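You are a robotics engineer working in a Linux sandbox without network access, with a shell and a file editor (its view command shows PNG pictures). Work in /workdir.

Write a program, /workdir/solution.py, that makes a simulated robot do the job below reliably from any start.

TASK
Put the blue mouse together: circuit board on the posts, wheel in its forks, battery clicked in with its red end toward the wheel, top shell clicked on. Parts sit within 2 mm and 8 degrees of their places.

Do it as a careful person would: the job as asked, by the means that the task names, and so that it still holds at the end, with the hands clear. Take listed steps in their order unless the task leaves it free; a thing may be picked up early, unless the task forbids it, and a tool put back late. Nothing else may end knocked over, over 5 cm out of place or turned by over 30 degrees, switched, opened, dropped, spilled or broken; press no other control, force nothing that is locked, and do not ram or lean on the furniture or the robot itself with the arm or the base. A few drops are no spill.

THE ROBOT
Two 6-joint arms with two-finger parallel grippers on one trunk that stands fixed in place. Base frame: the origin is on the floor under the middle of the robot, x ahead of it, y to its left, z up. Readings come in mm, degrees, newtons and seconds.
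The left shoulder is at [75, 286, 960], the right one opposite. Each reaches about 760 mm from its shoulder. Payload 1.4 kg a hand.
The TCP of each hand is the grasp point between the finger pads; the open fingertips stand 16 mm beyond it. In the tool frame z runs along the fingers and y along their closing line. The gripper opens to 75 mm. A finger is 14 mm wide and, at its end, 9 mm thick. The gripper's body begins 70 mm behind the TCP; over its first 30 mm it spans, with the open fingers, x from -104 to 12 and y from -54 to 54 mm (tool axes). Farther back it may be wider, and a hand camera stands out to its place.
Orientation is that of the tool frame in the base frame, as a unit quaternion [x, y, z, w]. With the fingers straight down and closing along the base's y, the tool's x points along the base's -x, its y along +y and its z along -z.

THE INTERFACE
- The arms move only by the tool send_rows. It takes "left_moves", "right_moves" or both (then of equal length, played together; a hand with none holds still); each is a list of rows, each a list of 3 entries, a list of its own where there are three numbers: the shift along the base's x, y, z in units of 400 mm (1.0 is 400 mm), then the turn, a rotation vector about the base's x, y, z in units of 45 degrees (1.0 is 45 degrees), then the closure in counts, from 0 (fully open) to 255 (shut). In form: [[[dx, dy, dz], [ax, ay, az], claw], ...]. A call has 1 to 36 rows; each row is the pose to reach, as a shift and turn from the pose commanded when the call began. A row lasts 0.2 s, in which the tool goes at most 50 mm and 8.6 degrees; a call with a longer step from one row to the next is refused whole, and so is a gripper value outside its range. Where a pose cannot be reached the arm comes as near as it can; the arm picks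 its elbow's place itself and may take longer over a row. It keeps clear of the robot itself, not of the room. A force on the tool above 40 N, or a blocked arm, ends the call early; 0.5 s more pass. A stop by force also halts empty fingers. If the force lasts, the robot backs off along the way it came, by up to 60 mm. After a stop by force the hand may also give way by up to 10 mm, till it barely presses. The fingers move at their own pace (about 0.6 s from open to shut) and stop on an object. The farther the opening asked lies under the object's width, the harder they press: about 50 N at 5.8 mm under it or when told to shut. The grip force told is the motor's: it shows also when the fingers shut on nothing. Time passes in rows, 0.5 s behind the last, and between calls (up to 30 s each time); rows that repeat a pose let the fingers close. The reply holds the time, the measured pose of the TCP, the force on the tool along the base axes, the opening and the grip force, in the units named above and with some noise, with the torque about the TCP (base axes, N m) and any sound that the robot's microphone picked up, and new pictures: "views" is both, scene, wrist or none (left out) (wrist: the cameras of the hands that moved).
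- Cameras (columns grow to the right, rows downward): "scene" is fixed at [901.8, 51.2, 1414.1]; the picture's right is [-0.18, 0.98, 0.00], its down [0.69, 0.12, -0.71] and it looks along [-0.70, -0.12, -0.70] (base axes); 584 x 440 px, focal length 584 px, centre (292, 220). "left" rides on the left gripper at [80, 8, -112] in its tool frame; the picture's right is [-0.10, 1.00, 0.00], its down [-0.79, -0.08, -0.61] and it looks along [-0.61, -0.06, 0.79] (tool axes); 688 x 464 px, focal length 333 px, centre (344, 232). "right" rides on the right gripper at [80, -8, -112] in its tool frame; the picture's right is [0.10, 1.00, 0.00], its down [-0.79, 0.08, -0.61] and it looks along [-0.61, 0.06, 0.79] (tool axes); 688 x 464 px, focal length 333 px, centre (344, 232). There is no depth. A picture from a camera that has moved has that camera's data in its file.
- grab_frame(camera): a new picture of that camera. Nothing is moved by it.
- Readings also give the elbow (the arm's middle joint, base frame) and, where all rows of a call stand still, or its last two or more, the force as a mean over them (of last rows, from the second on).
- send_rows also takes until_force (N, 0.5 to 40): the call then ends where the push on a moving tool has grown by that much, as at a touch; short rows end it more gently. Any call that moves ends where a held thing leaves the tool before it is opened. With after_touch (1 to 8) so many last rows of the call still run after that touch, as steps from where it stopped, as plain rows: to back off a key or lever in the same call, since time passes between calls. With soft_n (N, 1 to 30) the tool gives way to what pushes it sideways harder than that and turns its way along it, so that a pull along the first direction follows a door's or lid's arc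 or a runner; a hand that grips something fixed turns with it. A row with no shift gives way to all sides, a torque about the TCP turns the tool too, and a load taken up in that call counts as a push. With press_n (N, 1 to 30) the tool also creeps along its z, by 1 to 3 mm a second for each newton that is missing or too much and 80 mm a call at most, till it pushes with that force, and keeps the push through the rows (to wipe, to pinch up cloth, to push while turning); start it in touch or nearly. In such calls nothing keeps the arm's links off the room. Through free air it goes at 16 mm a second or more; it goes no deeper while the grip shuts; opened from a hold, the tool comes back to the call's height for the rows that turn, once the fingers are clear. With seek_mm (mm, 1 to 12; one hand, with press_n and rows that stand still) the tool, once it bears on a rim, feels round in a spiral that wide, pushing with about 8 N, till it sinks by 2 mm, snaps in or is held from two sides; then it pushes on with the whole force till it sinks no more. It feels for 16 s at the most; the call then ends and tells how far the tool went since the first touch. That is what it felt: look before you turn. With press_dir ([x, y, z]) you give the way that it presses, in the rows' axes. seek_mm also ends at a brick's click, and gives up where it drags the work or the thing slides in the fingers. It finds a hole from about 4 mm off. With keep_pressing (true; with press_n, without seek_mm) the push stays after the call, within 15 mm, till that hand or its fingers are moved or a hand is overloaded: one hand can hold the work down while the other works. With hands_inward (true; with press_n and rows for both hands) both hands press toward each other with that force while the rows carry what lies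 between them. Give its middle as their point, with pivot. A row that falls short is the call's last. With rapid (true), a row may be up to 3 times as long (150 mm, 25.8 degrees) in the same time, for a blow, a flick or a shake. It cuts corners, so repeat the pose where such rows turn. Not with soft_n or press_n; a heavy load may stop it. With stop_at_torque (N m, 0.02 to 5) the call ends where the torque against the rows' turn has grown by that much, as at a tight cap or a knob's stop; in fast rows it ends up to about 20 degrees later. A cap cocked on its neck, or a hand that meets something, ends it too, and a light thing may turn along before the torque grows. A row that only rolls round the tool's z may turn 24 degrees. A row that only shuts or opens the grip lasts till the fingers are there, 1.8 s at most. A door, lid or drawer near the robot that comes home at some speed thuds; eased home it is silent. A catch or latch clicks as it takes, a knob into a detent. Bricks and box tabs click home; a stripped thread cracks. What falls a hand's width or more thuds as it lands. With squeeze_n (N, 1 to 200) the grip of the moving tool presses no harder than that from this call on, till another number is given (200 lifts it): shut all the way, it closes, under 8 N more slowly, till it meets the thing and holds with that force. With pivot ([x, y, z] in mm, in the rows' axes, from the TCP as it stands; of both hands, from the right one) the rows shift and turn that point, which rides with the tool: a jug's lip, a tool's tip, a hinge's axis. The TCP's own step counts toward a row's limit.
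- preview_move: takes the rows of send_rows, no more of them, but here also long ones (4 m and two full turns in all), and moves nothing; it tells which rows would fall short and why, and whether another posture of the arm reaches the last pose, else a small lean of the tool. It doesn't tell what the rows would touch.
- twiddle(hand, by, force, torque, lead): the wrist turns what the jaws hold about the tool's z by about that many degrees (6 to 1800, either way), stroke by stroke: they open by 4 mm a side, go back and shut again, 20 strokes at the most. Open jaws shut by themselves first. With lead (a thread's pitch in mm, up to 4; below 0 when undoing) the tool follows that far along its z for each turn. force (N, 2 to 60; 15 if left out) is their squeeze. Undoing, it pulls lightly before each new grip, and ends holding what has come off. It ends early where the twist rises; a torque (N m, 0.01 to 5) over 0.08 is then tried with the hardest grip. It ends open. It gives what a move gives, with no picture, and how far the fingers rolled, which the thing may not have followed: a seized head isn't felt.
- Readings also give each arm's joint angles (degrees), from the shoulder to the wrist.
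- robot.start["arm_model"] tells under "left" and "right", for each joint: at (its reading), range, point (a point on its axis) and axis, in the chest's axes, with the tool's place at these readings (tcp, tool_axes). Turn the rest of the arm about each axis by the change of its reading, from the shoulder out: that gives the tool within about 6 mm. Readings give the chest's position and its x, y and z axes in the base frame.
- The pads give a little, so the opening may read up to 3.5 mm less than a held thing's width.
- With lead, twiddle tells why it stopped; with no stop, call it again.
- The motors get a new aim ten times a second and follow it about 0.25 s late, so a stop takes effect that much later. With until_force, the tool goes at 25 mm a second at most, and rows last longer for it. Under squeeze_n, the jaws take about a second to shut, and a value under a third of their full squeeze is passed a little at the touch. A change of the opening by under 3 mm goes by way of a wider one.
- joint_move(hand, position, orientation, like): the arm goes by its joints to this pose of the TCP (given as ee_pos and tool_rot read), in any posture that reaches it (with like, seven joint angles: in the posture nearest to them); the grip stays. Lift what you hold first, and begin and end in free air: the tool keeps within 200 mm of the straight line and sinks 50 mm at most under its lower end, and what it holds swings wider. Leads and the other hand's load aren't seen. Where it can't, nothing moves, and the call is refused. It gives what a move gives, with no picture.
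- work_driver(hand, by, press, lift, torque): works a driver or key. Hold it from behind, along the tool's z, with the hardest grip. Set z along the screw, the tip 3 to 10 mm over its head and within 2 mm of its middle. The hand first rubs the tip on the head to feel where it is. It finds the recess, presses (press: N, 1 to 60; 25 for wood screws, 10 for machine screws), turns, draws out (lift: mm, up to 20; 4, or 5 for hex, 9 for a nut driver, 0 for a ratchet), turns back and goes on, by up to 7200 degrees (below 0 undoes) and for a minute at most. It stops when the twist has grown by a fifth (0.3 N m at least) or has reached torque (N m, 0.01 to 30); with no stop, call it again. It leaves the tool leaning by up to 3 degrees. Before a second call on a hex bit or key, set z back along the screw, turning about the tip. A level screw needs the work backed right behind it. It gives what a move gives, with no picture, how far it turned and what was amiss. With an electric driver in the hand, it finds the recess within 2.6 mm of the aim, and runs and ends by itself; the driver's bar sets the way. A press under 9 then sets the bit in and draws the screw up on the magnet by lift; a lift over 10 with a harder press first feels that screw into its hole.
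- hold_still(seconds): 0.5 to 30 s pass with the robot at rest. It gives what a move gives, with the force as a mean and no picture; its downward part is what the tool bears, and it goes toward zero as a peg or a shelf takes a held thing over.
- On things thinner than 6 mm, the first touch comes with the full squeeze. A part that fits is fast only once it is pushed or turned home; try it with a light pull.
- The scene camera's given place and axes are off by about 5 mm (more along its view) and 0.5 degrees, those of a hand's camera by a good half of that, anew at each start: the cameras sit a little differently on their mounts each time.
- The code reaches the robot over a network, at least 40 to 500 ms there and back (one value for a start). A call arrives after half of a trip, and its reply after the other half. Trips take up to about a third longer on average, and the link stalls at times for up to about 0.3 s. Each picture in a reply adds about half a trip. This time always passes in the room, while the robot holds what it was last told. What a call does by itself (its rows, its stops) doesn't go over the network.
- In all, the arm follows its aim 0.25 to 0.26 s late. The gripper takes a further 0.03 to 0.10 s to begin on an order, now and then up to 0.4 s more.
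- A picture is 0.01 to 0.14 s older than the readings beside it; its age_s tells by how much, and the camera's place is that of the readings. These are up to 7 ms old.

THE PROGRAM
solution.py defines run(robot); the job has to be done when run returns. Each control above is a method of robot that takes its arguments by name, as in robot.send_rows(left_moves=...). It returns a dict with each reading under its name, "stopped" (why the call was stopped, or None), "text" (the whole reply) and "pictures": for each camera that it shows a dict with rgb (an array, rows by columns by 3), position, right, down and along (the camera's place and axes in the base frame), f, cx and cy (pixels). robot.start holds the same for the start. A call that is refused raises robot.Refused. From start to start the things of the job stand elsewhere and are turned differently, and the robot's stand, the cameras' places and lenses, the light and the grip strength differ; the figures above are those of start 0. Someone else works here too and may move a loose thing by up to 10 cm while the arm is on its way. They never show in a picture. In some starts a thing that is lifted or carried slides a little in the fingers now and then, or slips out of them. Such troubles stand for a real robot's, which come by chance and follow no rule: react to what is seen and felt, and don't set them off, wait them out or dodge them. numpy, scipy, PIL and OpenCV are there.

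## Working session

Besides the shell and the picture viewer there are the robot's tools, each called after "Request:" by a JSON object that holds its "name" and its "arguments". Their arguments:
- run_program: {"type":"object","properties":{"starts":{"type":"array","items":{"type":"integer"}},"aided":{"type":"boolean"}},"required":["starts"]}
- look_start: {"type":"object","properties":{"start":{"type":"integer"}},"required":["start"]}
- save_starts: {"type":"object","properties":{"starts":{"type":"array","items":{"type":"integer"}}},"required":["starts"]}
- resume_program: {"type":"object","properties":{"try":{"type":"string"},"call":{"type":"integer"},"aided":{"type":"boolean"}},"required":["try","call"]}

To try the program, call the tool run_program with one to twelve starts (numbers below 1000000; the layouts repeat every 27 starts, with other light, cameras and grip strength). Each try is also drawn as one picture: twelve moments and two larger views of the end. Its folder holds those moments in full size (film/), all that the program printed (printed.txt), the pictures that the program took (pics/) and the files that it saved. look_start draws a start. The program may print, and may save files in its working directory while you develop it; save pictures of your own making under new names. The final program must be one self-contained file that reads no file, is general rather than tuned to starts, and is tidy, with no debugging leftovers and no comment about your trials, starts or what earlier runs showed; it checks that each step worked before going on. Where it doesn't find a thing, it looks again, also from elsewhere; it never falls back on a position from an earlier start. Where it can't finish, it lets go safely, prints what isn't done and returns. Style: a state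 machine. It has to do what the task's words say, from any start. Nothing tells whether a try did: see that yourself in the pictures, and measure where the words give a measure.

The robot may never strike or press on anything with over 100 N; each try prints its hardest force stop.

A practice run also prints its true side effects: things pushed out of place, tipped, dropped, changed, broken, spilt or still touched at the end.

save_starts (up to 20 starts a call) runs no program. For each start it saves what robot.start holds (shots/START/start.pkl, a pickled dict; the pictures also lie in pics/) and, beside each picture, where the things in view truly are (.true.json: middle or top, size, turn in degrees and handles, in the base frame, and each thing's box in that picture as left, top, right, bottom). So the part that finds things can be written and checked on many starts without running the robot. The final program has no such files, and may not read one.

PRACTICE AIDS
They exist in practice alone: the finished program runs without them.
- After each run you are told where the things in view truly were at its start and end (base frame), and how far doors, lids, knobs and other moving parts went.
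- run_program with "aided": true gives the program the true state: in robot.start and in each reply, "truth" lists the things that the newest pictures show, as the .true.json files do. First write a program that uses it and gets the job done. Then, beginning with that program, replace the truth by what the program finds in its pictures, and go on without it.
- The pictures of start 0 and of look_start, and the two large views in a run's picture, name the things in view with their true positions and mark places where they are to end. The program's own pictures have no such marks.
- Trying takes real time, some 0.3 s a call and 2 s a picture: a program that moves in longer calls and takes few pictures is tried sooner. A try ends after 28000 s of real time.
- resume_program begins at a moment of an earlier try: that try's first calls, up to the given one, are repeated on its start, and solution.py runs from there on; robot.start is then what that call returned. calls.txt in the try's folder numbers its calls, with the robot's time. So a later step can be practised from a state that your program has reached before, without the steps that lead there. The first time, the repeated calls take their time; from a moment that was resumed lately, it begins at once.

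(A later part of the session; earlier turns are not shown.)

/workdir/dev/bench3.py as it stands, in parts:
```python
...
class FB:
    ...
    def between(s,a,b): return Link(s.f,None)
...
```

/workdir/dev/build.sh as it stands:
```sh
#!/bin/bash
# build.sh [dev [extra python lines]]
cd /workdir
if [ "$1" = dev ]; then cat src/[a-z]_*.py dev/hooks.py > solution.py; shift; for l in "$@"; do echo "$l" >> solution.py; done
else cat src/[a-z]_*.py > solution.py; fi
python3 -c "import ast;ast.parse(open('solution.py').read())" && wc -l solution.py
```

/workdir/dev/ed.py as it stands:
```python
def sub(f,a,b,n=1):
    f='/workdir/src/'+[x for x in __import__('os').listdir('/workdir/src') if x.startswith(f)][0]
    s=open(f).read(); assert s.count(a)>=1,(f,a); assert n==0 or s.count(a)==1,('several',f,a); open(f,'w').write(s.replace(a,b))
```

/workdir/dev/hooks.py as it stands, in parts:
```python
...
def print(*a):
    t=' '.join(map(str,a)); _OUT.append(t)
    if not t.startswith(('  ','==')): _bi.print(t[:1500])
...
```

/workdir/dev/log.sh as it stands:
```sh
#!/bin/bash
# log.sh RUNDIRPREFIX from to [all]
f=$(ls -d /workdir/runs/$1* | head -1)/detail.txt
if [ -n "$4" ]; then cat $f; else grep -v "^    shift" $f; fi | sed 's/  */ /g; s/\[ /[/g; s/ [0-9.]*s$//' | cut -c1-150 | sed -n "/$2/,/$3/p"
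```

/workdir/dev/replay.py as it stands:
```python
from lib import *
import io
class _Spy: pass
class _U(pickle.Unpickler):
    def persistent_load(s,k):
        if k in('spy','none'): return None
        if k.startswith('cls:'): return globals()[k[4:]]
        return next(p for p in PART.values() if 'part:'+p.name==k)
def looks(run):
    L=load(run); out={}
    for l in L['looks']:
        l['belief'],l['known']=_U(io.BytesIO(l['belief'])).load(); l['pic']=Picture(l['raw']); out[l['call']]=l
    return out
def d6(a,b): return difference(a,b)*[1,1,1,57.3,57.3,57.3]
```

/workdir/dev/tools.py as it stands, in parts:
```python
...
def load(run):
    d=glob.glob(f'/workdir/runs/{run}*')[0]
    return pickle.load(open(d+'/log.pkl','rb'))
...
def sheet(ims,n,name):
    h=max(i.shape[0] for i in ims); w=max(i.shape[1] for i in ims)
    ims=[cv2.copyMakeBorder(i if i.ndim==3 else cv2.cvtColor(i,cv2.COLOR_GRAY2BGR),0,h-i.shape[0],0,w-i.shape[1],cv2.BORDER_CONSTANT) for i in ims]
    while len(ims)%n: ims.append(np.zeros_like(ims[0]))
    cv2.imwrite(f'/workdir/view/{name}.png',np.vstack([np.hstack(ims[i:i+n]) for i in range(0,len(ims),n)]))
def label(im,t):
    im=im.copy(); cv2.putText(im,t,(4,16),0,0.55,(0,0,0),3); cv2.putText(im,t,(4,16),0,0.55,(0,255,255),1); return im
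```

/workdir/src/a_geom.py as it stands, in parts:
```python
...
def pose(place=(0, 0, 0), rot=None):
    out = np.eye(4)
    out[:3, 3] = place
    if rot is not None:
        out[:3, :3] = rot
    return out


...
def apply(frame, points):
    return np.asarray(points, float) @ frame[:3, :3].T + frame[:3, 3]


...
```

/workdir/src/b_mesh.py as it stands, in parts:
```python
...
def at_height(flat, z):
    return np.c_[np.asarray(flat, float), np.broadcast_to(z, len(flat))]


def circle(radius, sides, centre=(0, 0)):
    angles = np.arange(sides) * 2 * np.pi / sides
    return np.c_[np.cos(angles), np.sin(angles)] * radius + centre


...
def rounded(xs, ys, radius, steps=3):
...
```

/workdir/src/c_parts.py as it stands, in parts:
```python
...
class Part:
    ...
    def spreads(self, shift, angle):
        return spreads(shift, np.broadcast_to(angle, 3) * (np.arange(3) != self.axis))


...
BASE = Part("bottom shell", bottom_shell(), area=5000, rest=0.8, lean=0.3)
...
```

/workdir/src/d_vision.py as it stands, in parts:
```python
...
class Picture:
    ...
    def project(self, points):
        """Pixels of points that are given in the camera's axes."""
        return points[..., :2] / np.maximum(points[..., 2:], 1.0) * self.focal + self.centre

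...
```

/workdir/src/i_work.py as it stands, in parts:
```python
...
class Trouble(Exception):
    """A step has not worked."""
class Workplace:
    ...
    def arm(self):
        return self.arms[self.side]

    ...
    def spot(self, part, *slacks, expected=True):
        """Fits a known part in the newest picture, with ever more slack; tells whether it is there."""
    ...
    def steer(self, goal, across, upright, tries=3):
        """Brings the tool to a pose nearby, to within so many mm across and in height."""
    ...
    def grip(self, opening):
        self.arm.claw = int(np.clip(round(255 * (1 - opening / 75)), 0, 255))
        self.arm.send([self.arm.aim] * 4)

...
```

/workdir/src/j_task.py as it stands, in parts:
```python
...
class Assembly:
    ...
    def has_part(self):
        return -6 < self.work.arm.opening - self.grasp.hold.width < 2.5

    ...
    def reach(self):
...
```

```bash
cd /workdir && ls shots | head -50; python3 - <<'E'
import json,glob
for s in (0,26,4):
    f=glob.glob(f'shots/{s}/pics/*scene*.true.json') or glob.glob(f'shots/{s}/*scene*.true.json')
    if f:
        d=json.load(open(f[0]))
        for t in (d if isinstance(d,list) else d.get('things',d)):
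            print(s,t)
        break
E
```

```text
0
1
10
11
12
13
14
15
16
17
18
19
2
20
21
22
23
24
25
26
3
4
5
6
7
8
9
0 {'name': 'mouse circuit board', 'centre': [544.0, -49.0, 776.0], 'size': [35.0, 36.0, 18.0], 'yaw': 112.0, 'tilt': 17, 'foot_top_z': [760.0, 791.0], 'box': [247, 367, 279, 400]}
0 {'name': 'orange scroll wheel', 'centre': [350.0, 53.0, 777.0], 'size': [17.0, 24.0, 24.0], 'yaw': -45.0, 'tilt': 15, 'foot_top_z': [763.0, 792.0], 'box': [356, 263, 371, 280]}
0 {'name': 'mouse battery', 'centre': [425.0, -72.0, 771.0], 'size': [14.0, 50.0, 14.0], 'yaw': -45.0, 'tilt': 11, 'foot_top_z': [763.0, 780.0], 'box': [252, 288, 280, 319]}
0 {'name': 'blue top shell', 'centre': [470.0, -117.0, 778.0], 'size': [58.0, 116.0, 28.0], 'yaw': -45.0, 'tilt': 0, 'foot_top_z': [764.0, 792.0], 'box': [192, 289, 260, 365]}
0 {'name': 'mouse bottom shell', 'centre': [375.0, -21.0, 772.0], 'size': [58.0, 116.0, 16.0], 'yaw': -45.0, 'tilt': 0, 'foot_top_z': [764.0, 780.0], 'box': [276, 250, 343, 316]}
0 {'name': 'shallow service tray', 'centre': [378.0, -25.0, 770.0], 'size': [350.0, 160.0, 20.0], 'yaw': -45.0, 'tilt': 0, 'foot_top_z': [760.0, 780.0], 'box': [170, 204, 432, 388]}
0 {'name': 'yellow screwdriver', 'centre': [271.0, 269.0, 766.0], 'size': [123.0, 13.0, 11.0], 'yaw': 129.0, 'tilt': 0, 'foot_top_z': [760.0, 771.0], 'box': [479, 242, 544, 275]}
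0 {'name': '8 mm case screw', 'centre': [417.0, 157.0, 769.0], 'size': [8.0, 7.0, 11.0], 'yaw': -135.0, 'tilt': 0, 'foot_top_z': [764.0, 775.0], 'box': [433, 321, 439, 329]}
0 {'name': '6 mm case screw', 'centre': [429.0, 136.0, 767.0], 'size': [8.0, 7.0, 9.0], 'yaw': -145.0, 'tilt': 105, 'foot_top_z': [762.0, 771.0], 'box': [415, 328, 423, 334]}
0 {'name': '8 mm case screw', 'centre': [442.0, 118.0, 767.0], 'size': [8.0, 7.0, 11.0], 'yaw': 60.0, 'tilt': 90, 'foot_top_z': [762.0, 773.0], 'box': [401, 333, 409, 341]}
0 {'name': '6 mm case screw', 'centre': [432.0, 152.0, 767.0], 'size': [8.0, 7.0, 9.0], 'yaw': -123.0, 'tilt': 90, 'foot_top_z': [764.0, 771.0], 'box': [430, 330, 436, 338]}
0 {'name': '6 mm case screw', 'centre': [418.0, 177.0, 767.0], 'size': [8.0, 7.0, 9.0], 'yaw': 114.0, 'tilt': 107, 'foot_top_z': [761.0, 773.0], 'box': [448, 324, 454, 332]}
0 {'name': '8 mm case screw', 'centre': [447.0, 123.0, 767.0], 'size': [8.0, 7.0, 11.0], 'yaw': -108.0, 'tilt': 101, 'foot_top_z': [762.0, 771.0], 'box': [406, 335, 413, 345]}
0 {'name': '8 mm case screw', 'centre': [445.0, 133.0, 768.0], 'size': [8.0, 7.0, 11.0], 'yaw': 166.0, 'tilt': 86, 'foot_top_z': [762.0, 774.0], 'box': [413, 336, 422, 342]}
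0 {'name': '8 mm case screw', 'centre': [446.0, 144.0, 772.0], 'size': [8.0, 7.0, 11.0], 'yaw': 153.0, 'tilt': 127, 'foot_top_z': [765.0, 778.0], 'box': [422, 338, 431, 344]}
0 {'name': '8 mm case screw', 'centre': [456.0, 140.0, 773.0], 'size': [8.0, 7.0, 11.0], 'yaw': -108.0, 'tilt': 143, 'foot_top_z': [766.0, 780.0], 'box': [420, 341, 426, 350]}
```

```bash
cd /workdir/dev && python3 - <<'E'
import sys
from replay import *
L=looks('021_start53')
ims=[]
for c in (140,143,147,153):
    p=L[c]['pic']
    ims.append(label(np.ascontiguousarray(p.rgb[:,:,::-1]),str(c)))
sheet(ims,2,'a')
E
ls -la /workdir/view/a.png /workdir/dev/view 2>/dev/null
```

```text
-rw-r--r-- 1 agent agent 1573995 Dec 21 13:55 /workdir/view/a.png
```

View /workdir/view/a.png

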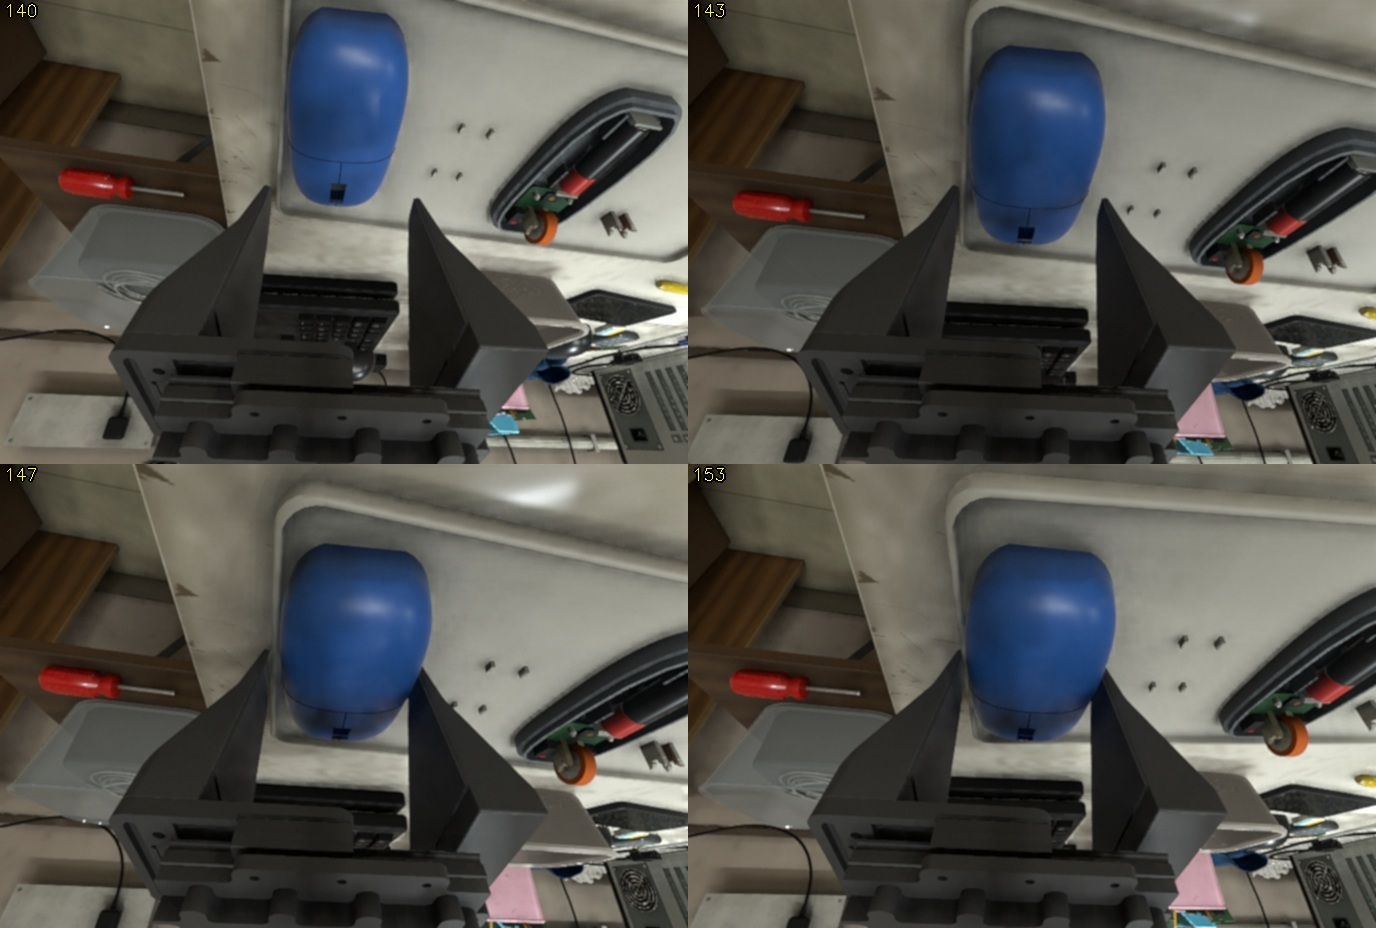

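```bash
cd /workdir/dev && cat replay.py | head -40; for p in "circuit board" wheel battery "top shell"; do echo "$p: $(for f in ../runs/01[5-9]*/detail.txt ../runs/02*/detail.txt; do grep -A1 "^== pick $p" $f | grep -o '0.0 -> [0-9.]*' | cut -d' ' -f3; done | sort -n | tr '\n' ' ')"; done
python3 - <<'E'
import sys
from replay import *
L=looks('021_start53')
ims=[]
for c in (137,140,143):
    l=L[c]; p=l['pic']; b=l['belief']
    fr=b.between(l['camera'],BASE.name).frame
    im=cv2.resize(np.ascontiguousarray(p.rgb[:,:,::-1]),None,fx=2,fy=2,interpolation=cv2.INTER_CUBIC)
    for h,col in ((-4.8,(0,255,255)),(7.2,(0,0,255)),(11.2,(0,255,0)),(15.2,(255,0,0))):
        o=rounded((-170.5,179.5),(-80,80),10); o=np.vstack([np.linspace(a,bb,12) for a,bb in zip(o,np.roll(o,-1,0))])
        px=p.project(apply(fr,at_height(o,h)))
        for u in px:
            if abs(u).max()<2000: cv2.circle(im,tuple(np.round((u+0.5)*2-0.5).astype(int)),1,col,-1)
    ims.append(im[:640,300:1376])
cv2.imwrite('/workdir/view/a.png',np.vstack(ims[:2]))
E
```

```text
from lib import *
import io
class _Spy: pass
class _U(pickle.Unpickler):
    def persistent_load(s,k):
        if k in('spy','none'): return None
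        if k.startswith('cls:'): return globals()[k[4:]]
        return next(p for p in PART.values() if 'part:'+p.name==k)
def looks(run):
    L=load(run); out={}
    for l in L['looks']:
        l['belief'],l['known']=_U(io.BytesIO(l['belief'])).load(); l['pic']=Picture(l['raw']); out[l['call']]=l
    return out
def d6(a,b): return difference(a,b)*[1,1,1,57.3,57.3,57.3]
circuit board: 9.1 9.1 9.2 9.2 9.3 14.0 14.1 14.1 14.1 14.2 14.2 14.2 14.2 14.2 14.2 14.3 
wheel: 5.4 5.4 5.4 5.4 5.5 5.6 5.6 5.6 5.6 5.7 5.7 5.7 5.9 14.4 14.6 14.7 15.3 15.5 15.6 15.6 
battery: 12.5 12.5 12.5 12.6 12.6 12.6 12.6 12.7 12.7 12.8 12.8 12.8 13.2 
top shell: 55.2 55.6 55.9 56.1 56.4 56.5 56.5 56.7 56.7 56.8 56.8 56.8 59.8 
```

View /workdir/view/a.png

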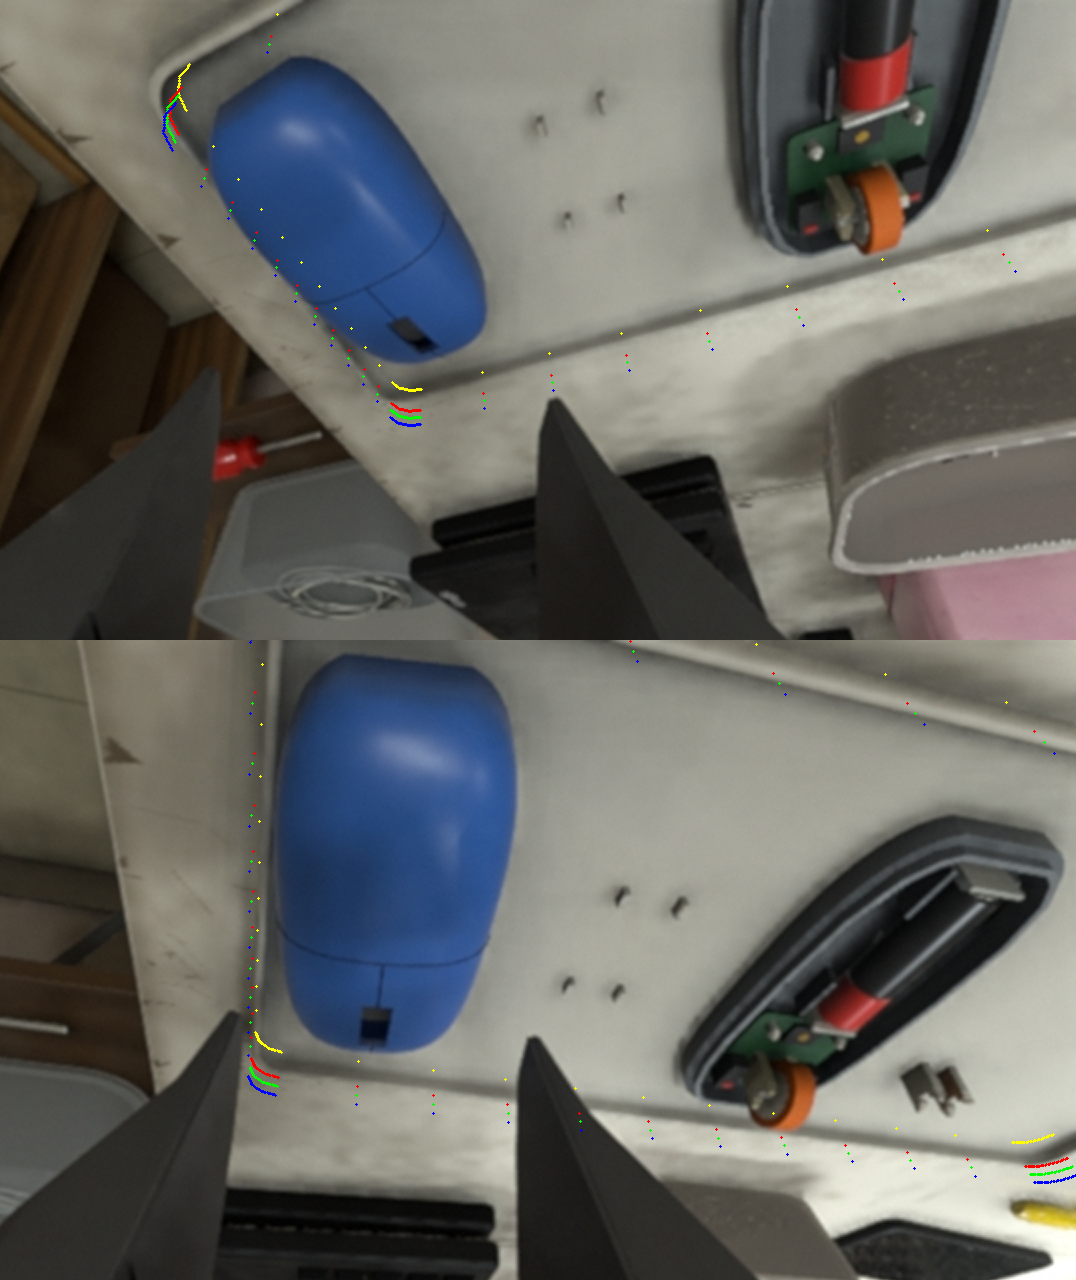

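```bash
cd /workdir/dev && for f in ../runs/01[5-9]*/detail.txt ../runs/02*/detail.txt; do grep -A8 "^== pick" $f | grep 'asked \[ *0. *0. *35' | sed 's/  */ /g; s/.*went/went/' ; done | awk '{print}' | sort -t'[' -k3 | cut -c1-100 | awk 'NR%3==0' | head -40; ./log.sh 021_start29 '== survey' '#60 ' | head -60
```

```text
went [-0.9 -0.2 29.8] twist 0.4 lead [ 0.5 -0.9 3.7] F [ 0.1 0.7 -0.8] op 14.1 
went [-3.3 0.6 30. ] twist 0.6 lead [ 1.5 -0.1 2.3] F [ 0.4 -0.4 -0.7] op 5.5
went [-2.7 1.7 29.6] twist 0.5 lead [ 1.8 -0.1 3.5] F [ 0.7 -0.1 -1.4] op 5.6 
went [-1.8 0.8 28.3] twist 0.6 lead [ 2. -0.6 6.4] F [-1.1 -0.1 -1.1] op 12.8
went [-5.8 -1.3 18.8] twist 1.8 lead [ 2. 4.4 16.5] F [ 1.5 0.4 -3.7] op 59.9
went [-1.5 0.3 27.8] twist 0.7 lead [ 2.4 -0.9 6.3] F [ 0.2 -0.2 -1.3] op 56.7
went [-3.8 1.7 28.6] twist 0.7 lead [ 2.8 -0.2 4.2] F [-0.4 -0.1 -1.1] op 14.2
went [-1.2 -2.2 26.7] twist 0.7 lead [0.3 3.1 5.5] F [ 1.1 0.9 -0.7] op 5.6
went [-1.9 0.6 29. ] twist 0.7 lead [0.9 0.2 3.6] F [-0.4 -0.1 -0.9] op 5.4
went [-0.3 1.9 29.3] twist 0.7 lead [1.1 0.3 3.8] F [-0.2 -0. -1. ] op 14.1
went [-0.2 -0.3 32.6] twist 0.2 lead [1.1 2.2 5.3] F [-1.1 -1. -1.2] op 5.7
went [-1.4 -1. 28.9] twist 0.7 lead [1.3 0.6 6.1] F [ 0.9 0.5 -1.5] op 13.2
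went [-1.2 -0.9 31. ] twist 0.5 lead [1.5 0.8 7.3] F [-0.1 -0.2 -1.4] op 56.8
went [-1.1 -2.1 27.2] twist 0.9 lead [1.7 0.3 5.2] F [-0.3 -0.1 -1.3] op 5.7
went [-2.6 -0.4 27.7] twist 0.7 lead [1.9 1.2 6.1] F [ 0.2 -0. -1.2] op 12.6
went [-3.6 -1.4 26.8] twist 1.1 lead [2.2 1.5 8.7] F [-0.1 0. -1.3] op 56.7
went [-2.5 -1.2 27.2] twist 0.7 lead [2.6 1.6 6.8] F [-0.4 -0.2 -1.3] op 55.6
went [-3.8 -1.9 24.3] twist 0.9 lead [3.2 0.2 6.4] F [-0.8 -0.4 -1.6] op 56.5
== survey bottom shell #0 t=0 cpu=0
 recognise tub of screws [559.2 293.7 766. ] 0.77 n243 [539.1 295.4 751.5]
 tub of screws ok *0.79 s1.1 d17.4 n247 [539.1 294.9 756.8]
 travel #1 right [250. -310. 980.] miss [-0.6 0.8 -0.1] q [-2. -8. 112. 76. 91. -2.] F [1.2 0.3 0.4]
 travel #2 left [427.4 123.6 955.2] miss [1.4 0.5 -1.8] q [26. 31. 69. 70. 90. 1.] F [-2.7 0.8 -1.3]
 look #3 left camera fingers 0.43 s0.8 d3.0 n248
 recognise bottom shell [445.4 120. 772.3] 0.56 n651 [452.5 118.9 762. ]
 recognise bottom shell [457.9 109. 772.3] 0.56 n651 [452.5 118.9 762.1]
 bottom shell ok *0.56 s0.3 d0.5 n652 [450.3 118.3 761.3]
 travel #4 left [448.8 118.9 869.8] miss [-0.2 2.4 -4.3] q [25. 49. 59. 71. 90. 0.] F [0.3 -0.1 0.8]
 look #5 left camera fingers *0.68 s1.2 d2.9 n247
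 recognise bottom shell [441.2 122. 772.3] 0.61 n811 [448.8 120.3 761.6]
 bottom shell ok *0.61 s0.2 d0.1 n808 [449.1 120.1 761.8]
 bottom shell ok *0.61 s0.1 d0.0 n812 [449.2 120.1 761.8]
 recognise circuit board [479.6 221.5 773.2] 0.59 n390 [485.1 226.9 761.1]
 circuit board ok *0.59 s0.5 d3.1 n394 [-49.6 73.1 -5.5 -18.9 14.3 105.6]
 recognise wheel [424.2 194.7 777. ] 0.53 n92 [424.9 195.8 773.6]
 wheel ok *0.54 s0.2 d0.9 n90 [-69.9 1.5 -8. -0. -0.1 0.3]
 recognise battery [510.7 84.2 771. ] 0.80 n76 [502.4 69.8 764.5]
 battery ok *0.79 s1.0 d3.5 n77 [71.6 22.6 -3.1 -0. -0. 0.1]
 recognise top shell [541.6 37.3 778. ] 0.67 n189 [544.1 27.3 762.8]
 top shell ok *0.67 s0.5 d0.3 n202 [134.2 -0.5 -7.5 -0.9 1.2 -0.7]
 bottom shell ok *0.78 s1.0 d7.0 n236 [450.3 119.9 760.6]
== choose bottom shell #5 t=13 cpu=14
== find circuit board #5 t=13 cpu=14
 travel #6 left [486.2 229.7 869.9] miss [-0.2 0.8 -1.8] q [10. 50. 57. 73. 90. 0.] F [-2.3 0.5 -0.4]
 look #7 left camera fingers 0.54 s0.5 d0.1 n245
 recognise circuit board [479.5 224.9 773.2] 0.63 n355 [484.9 225.9 759.9]
 circuit board ok *0.64 s0.5 d2.7 n354 [-50.3 71.6 -5.3 -18.8 14.9 105.3]
 bottom shell ok *0.60 s0.8 d1.5 n934 [449.8 119.7 760.4]
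 tub of screws ok *0.42 s3.7 d5.9 n676 [537.4 298.9 758.4]
 wheel ok *0.56 s0.9 d1.0 n96 | 0.57 s0.3 d2.0 n96 [-70. 1. -7.1 0. -0. 0.4]
 battery ok *0.74 s1.1 d2.8 n92 [71.7 22.7 -3.4 0.5 0.1 0.4]
 top shell ok *0.68 s1.6 d2.0 n229 [135.1 0. -8.6 -0.2 1.2 -0.2]
== plan circuit board #7 t=26 cpu=22
== reach circuit board #7 t=26 cpu=27 ('left', (0, 6, 8), 1, -1, 15, 0, 'stopover')
 grip #8 23.0 -> 23.2 0.1 F [-0.2 0.2 0. ]
 travel #9 left [483.8 235.7 833.2] miss [-1.4 -0.9 -4. ] q [13. 39. 84. 59. 85. -105.] F [0. 0.3 1.2]
 look #10 left camera fingers *0.67 s0.6 d0.1 n235
 circuit board NO 0.24 s2.4 d5.5 n278 | 0.26 s1.1 d5.7 n278 [-49.6 71.9 -4.2 -18.8 14.5 105.5]
Setback with the circuit board: it is not seen where it lay.
== recover circuit board #10 t=46 cpu=28
 exert #11 0 went [-0.6 0.7 0.3] lead [0.6 -0.8 -0.3] F [-1. 0.2 -0.1] op 23.2 
 grip #12 23.0 -> 23.2 0.1 F [-0.9 0.5 0.1]
== choose circuit board #12 t=50 cpu=28
== find circuit board #12 t=50 cpu=28
 travel #13 left [485.9 230.2 870. ] miss [-0.1 1.2 -1.2] q [10. 50. 58. 72. 90. -0.] F [-3.9 0.6 -0.6]
 look #14 left camera fingers 0.53 s0.6 d0.1 n248
 recognise circuit board [480.2 227.3 773.2] 0.64 n359 [485.5 228.4 761.1]
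 circuit board ok *0.64 s0.4 d2.1 n360 [-50.6 72.8 -4.1 -19.3 14.9 105.6]
 bottom shell ok *0.59 s0.8 d1.4 n921 [450.8 121.5 760.6]
 tub of screws ok *0.42 s1.4 d2.0 n686 [538.9 299.6 758. ]
 wheel ok *0.55 s0.4 d1.1 n96 | 0.54 s0.3 d2.0 n96 [-70. 1. -7.2 0. 0. 0.4]
 battery ok *0.73 s0.6 d1.9 n91 [71.7 22.7 -3.4 0.5 0.2 0.4]
 top shell ok *0.71 s0.7 d0.4 n212 [135.2 0.1 -8.9 -0. 1.3 -0.1]
== plan circuit board #14 t=55 cpu=35
== reach circuit board #14 t=55 cpu=39 ('left', (0, 6, 8), 1, -1, 15, 0, 'stopover')
 grip #15 23.0 -> 23.2 0.1 F [-0.2 -0.2 0.3]
 travel #16 left [483.8 236.1 833.5] miss [-1.4 -1.4 -3.8] q [12. 39. 84. 59. 85. -106.] F [-0.6 0.3 1. ]
 look #17 left camera fingers *0.63 s1.4 d0.6 n238
```

```bash
cd /workdir/dev && python3 - <<'E'
import sys
from replay import *
L=looks('021_start29')
ims=[]
for c in (7,10):
    p=L[c]['pic']
    ims.append(label(np.ascontiguousarray(p.rgb[:,:,::-1]),str(c)))
sheet(ims,2,'a')
E
cat t7.py
```

```text
from lib import *
import time,sys
for i in range(int(sys.argv[1]),27,2):
    s=shot(i); T=truth(i); arms={h:Arm(Fake(s),h) for h in ('left','right')}
    B=Belief(arms,np.eye(4),[])
    out='%2d'%i; t0=time.time()
    for n in ('board',):
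        p=PART[n]
        boxes=[BEAM,(T['tub']@pose([-7,0,0]),TUB.low,TUB.high)]+[(T[m],PART[m].low,PART[m].high) for m in ('wheel','battery','top')[('board','wheel','battery','top').index(n):]]
        P=Planner(B,p,[]); seat=T['base']@pose(p.seat)
        c,g=P.direct(T[n],boxes,seat,boxes)
        say=lambda g,c: ' %-5s a%d f%2d p%3d l%2d c%4.1f'%(g.side,g.hold.across,g.facing,g.pitch,g.lean,c) if g else ' NONE'
        out+=' | %-7s'%n+say(g,c)
        if c>6:
            c,g,f=P.detour(P.shortlist(T[n],boxes,False),P.shortlist(seat,boxes,True),apply(T['base'],[(-75,-30,0),(-120,-20,0),(-70,-40,0)]),boxes+[(T['base'],BASE.low,BASE.high)])
            out+=' detour'+say(g,c)+(' %s %.0f'%(apply(inverse(T['base']),f[:3,3]).round(),heading(f)/DEG) if g else '')
    print(out,'%.0fs'%(time.time()-t0))
```

View /workdir/view/a.png

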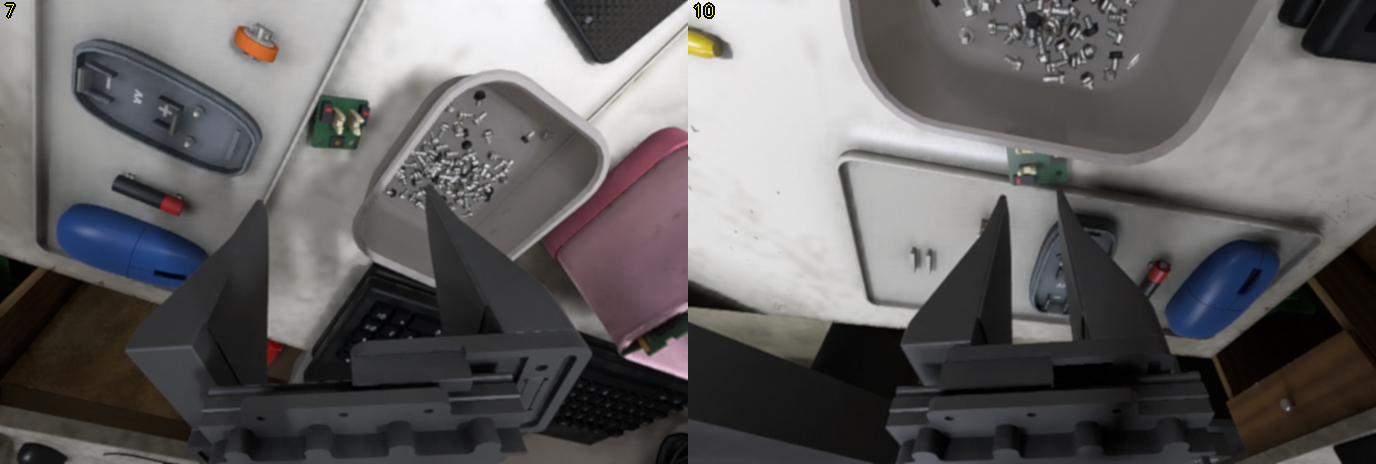

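```bash
cd /workdir/dev && python3 - <<'E'
from ed import sub
sub('j','''        work.grip(0)
        for _ in range(2):
            if work.arm.opening > self.grasp.hold.width + 2.5:      # the fingers have caught what the part rests on
                work.grip(self.grasp.opening)
                work.steer(pose(2.2 * Z) @ work.tool, 1.2, 0.8, 4)
                work.grip(0)
        if not self.has_part():
''','''        hold = self.grasp.hold
        work.grip(0)
        for _ in range(3):
            if not self.has_part(0.4) and work.arm.opening > hold.width:    # a stand or a rim is caught as well
                work.grip(self.grasp.opening)
                work.steer(pose((1.5 + 0.3 * hold.give) * Z) @ work.tool, 1.2, 0.8, 4)
                work.grip(0)
        if not self.has_part(0.4):
''')
sub('j','''            if not self.has_part(0.4) and work.arm.opening > hold.width:    # a stand or a rim is caught as well''','''            if work.arm.opening >= hold.width + 0.4:            # a stand or a rim has been caught as well''')
sub('j','''    def has_part(self):
        return -6 < self.work.arm.opening - self.grasp.hold.width < 2.5''','''    def has_part(self, wider=2.5):
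        return -6 < self.work.arm.opening - self.grasp.hold.width < wider''')
sub('j','''        frame, across = self.belief.frames[part.name], self.grasp.hold.across
''','''        frame, across = self.belief.frames[part.name], hold.across
''')
sub('j','''apply(frame, self.grasp.hold.point)[1]''','''apply(frame, hold.point)[1]''')
sub('j','''    def reach(self):
        work''','''    def reach(self):
        """Goes down round the part. If it is hidden from here time and again, the things near it are the guide."""
        work''')
sub('j','''            if not work.spot(part, 0, part.spreads(5, 5)):
                raise Trouble("it is not seen where it lay")
            if gap == high:
''','''            seen = work.spot(part, 0, part.spreads(5, 5))
            if not seen and self.missed.count(grasp.kind) < 2:
                raise Trouble("it is not seen where it lay")
            if gap == high or not seen:
''')
E
./build.sh dev; ./log.sh 021_start50 '== align circ' '== release' all | head -60
```

```text
1939 solution.py
== align circuit board #33 t=75 cpu=19
 shift #34 asked [-15.2 -5.2 -20.4] went [-28.7 -16.1 -24.3] twist 4.1 lead [0.3 1.3 1.2] F [3. 1.8 -0.2] op 9.2
 shift #35 asked [13.5 10.9 3.9] went [13.7 11. 6.8] twist 0.4 lead [0. 1.2 -1.7] F [-2.3 -1.8 -0. ] op 9.2
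 shift #36 asked [-0.2 -0.1 -2.6] went [-0.7 -0.3 -5.1] twist 0.2 lead [0.4 1.4 0.8] F [0.4 0.6 -0.1] op 9.2
 look #37 right camera
 circuit board ok *0.92 s0.1 d0.1 n365 [-1.4 1.4 22.1 0.2 -0.1 -0.4]
 bottom shell ok *0.78 s3.4 d3.8 n834 | 0.78 s1.6 d3.8 n836 [475.2 -56.1 765.4]
 shift #38 asked [-2.1 -0.1 -8.9] went [-3.9 -2.9 -13.6] twist 0.8 lead [1.4 2.3 5.8] F [4. 2.3 -0.3] op 9.2
 shift #39 asked [1.4 2.6 3.3] went [4.8 4.2 11.8] twist 1.3 lead [-1.8 0.8 -2.9] F [-3. -2.3 -0.7] op 9.2
 shift #40 asked [-3. -1.2 -7.2] went [-6.5 -3.3 -15.8] twist 1.4 lead [1.4 2.7 5.9] F [2.1 1.2 -0.6] op 9.2
 shift #41 asked [2.9 1.7 7. ] went [7. 5.3 18.2] twist 1.9 lead [-2.3 -0.6 -5.7] F [-4.2 -2.8 -0.1] op 9.2
 look #42 right camera
 circuit board ok *0.95 s0.1 d0.1 n366 [-0.7 7.1 23.2 1.5 -0.4 -0.4]
 bottom shell ok *0.79 s2.5 d1.8 n852 [474.9 -56.1 765.6]
 shift #43 asked [-5.5 -5.6 -10.5] went [-8. -7.3 -14.6] twist 1.1 lead [-0.7 -1.1 -0.9] F [-1.3 -0.6 0.1] op 9.2
 shift #44 asked [2.2 1.5 3.6] went [3.3 2.1 5.7] twist 0.4 lead [-1.6 -1.7 -3.1] F [-3.9 -2.3 -0.3] op 9.2
 shift #45 asked [-0.7 -0.4 0. ] went [-2.2 -1.6 -2.9] twist 0.6 lead [-0.3 -0.6 -0.1] F [-0.9 -0.3 -0.5] op 9.2
 shift #46 asked [1.3 1. 0. ] went [1.8 1.7 2.4] twist 0.4 lead [-0.8 -1.2 -2.6] F [-2.1 -1.5 -0.1] op 9.2
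== insert circuit board #46 t=96 cpu=21
 shift #47 asked [-0.2 -0.4 -2.5] went [0.1 -0.8 -2.6] twist 0.2 lead [-1.1 -0.7 -2.5] F [0.8 0.5 0.2] op 9.2
 shift #48 asked [-0.3 0.1 -2.5] went [-1.3 -0.2 -3.7] twist 0.3 lead [-0.1 -0.5 -1.3] F [2.3 1.7 -0.1] op 9.2
 shift #49 asked [0.5 0.3 -2.5] went [1. 0.6 -2.2] twist 0.2 lead [-0.6 -0.7 -1.7] F [-0. 0. 0.1] op 9.2
 shift #50 asked [-0.1 -0.1 -2.5] went [0.2 -0.3 -0.2] twist 0.1 lead [-0.8 -0.5 -4. ] F [1.8 1. 2.2] op 9.2
 shift #51 asked [-0.2 0.1 -2.5] went [-0.2 -0.1 -0.1] twist 0.2 lead [-0.7 -0.3 -6.4] F [-1.7 -0.9 1.6] op 9.2
 shift #52 asked [-0.1 0.1 -2.5] went [0.5 0.2 -0.1] twist 0.1 lead [-1.3 -0.4 -8.8] F [2.2 1.3 3. ] op 9.2
 exert #53 5 went [-1.2 -0. -0.8] lead [-6.8 -3.3 -18.7] F [-3.2 -1.8 3.6] op 9.2 gap 4.9
 exert #54 7 went [-0.1 0.3 -0.4] lead [-11.1 -4.9 -26.7] F [2. 1.8 6.8] op 9.2 gap 4.5
 exert #55 9 went [-0.7 -0. -0.8] lead [-14. -6.2 -33.9] F [-1.4 -0.8 8.7] op 9.2 gap 3.7
 exert #56 0 went [0.7 -0.3 2. ] lead [-0.6 0.3 -2. ] F [1.5 0.5 1.2] op 9.2 gap 5.7
 exert #57 0 went [1.1 -0.1 3.2] lead [-1.1 0.1 -3.2] F [-4. -2.9 -0.3] op 9.2 gap 8.9
 exert #58 0 went [-0.4 -0.5 -0.1] lead [0.4 0.5 0.1] F [-1.3 -0.5 -0.3] op 9.2 gap 8.8
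Setback with the circuit board: it has stopped 9 mm above its seat.
== recover circuit board #58 t=116 cpu=21
 shift #59 asked [0. 0. 30.5] went [16. 10.1 33.9] twist 4.1 lead [-14.6 -9. -4.1] F [-3.5 -2.2 -0.8] op 9.2
== carry circuit board #59 t=118 cpu=21
 travel #60 right [501. -35. 842.1] miss [-0.8 -0.6 -3.1] q [33. 67. 29. 83. 79. -103.] F [-4.5 -3. -0.7]
 look #61 right camera
 circuit board ok *0.98 s0.4 d0.1 n367 [-1.5 2. 47.6 0.4 -0.1 -0. ]
 bottom shell ok *0.79 s1.1 d0.9 n832 [474.7 -56.2 765.5]
== align circuit board #61 t=120 cpu=22
 shift #62 asked [-0.3 -3.3 -21. ] went [-4.7 -6. -29.9] twist 1.6 lead [2.9 -0.1 6.3] F [3.9 2.8 -0.5] op 9.2
 shift #63 asked [4. 2.1 5.9] went [8.3 4.2 15.2] twist 1.7 lead [-1.1 -1.9 -3.3] F [-3.7 -2.2 -0.3] op 9.2
 shift #64 asked [-3.5 -1.7 -7.8] went [-7.1 -4.4 -15.8] twist 1.5 lead [2.2 0.6 5. ] F [5.5 3.6 -0.3] op 9.2
 shift #65 asked [2.9 2.3 6.5] went [6.3 5. 15.2] twist 1.4 lead [-0.9 -1.9 -4. ] F [-4.5 -3. -0.1] op 9.2
 look #66 right camera
 circuit board ok *0.96 s0.2 d0.0 n369 [-0.7 4.9 32.2 0.5 -0.1 -0. ]
 bottom shell ok *0.78 s0.8 d0.6 n835 [474.4 -56.2 765.8]
 shift #67 asked [-3.5 -4.2 -17.1] went [-7.4 -7.4 -24.6] twist 1.6 lead [2.1 -0.8 3.8] F [4.5 3. -0.1] op 9.2
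 shift #68 asked [3.1 2.5 5. ] went [6.2 3.3 12.2] twist 1.2 lead [-0.7 -1.5 -3.6] F [-5.1 -3. -0.2] op 9.2
 shift #69 asked [-2.5 -0.5 -5.9] went [-5.2 -2.7 -12.8] twist 1.1 lead [1.8 0.5 3.5] F [4.5 2.7 -0.1] op 9.2
 shift #70 asked [2.2 1.9 5.6] went [5.8 4.1 12.6] twist 1.3 lead [-1.5 -1.5 -3.9] F [-4.1 -2. -0.1] op 9.2
 look #71 right camera
 circuit board ok *0.87 s0.2 d0.1 n363 [-0.4 4.8 19.3 0.6 -0.1 0.1]
 bottom shell ok *0.77 s1.4 d1.2 n871 [474.1 -56.1 766.4]
 shift #72 asked [-4. -3.8 -5.7] went [-7.1 -7. -12.5] twist 1.5 lead [0.9 -0.5 3.6] F [4.3 2.9 -0.2] op 9.2
 shift #73 asked [2.4 2.5 5.6] went [5.3 3.8 13.7] twist 1.3 lead [-1.8 -1.7 -4.8] F [-4.4 -2.5 -0.2] op 9.2
 shift #74 asked [-2.4 -1. -6.7] went [-5.8 -3.2 -14. ] twist 1.2 lead [1.4 0.4 2.6] F [4.5 2.8 -0.4] op 9.2
 shift #75 asked [2.8 1.9 5.8] went [5.9 3.8 11.5] twist 1.1 lead [-1.5 -1.3 -3.2] F [-0.5 -0.2 0.5] op 9.2
== insert circuit board #75 t=142 cpu=24
 shift #76 asked [-0.9 -0.9 -2.5] went [-1.4 -1.2 -2.6] twist 0.5 lead [-1. -1. -3.1] F [1.7 1.1 0.5] op 9.2
```

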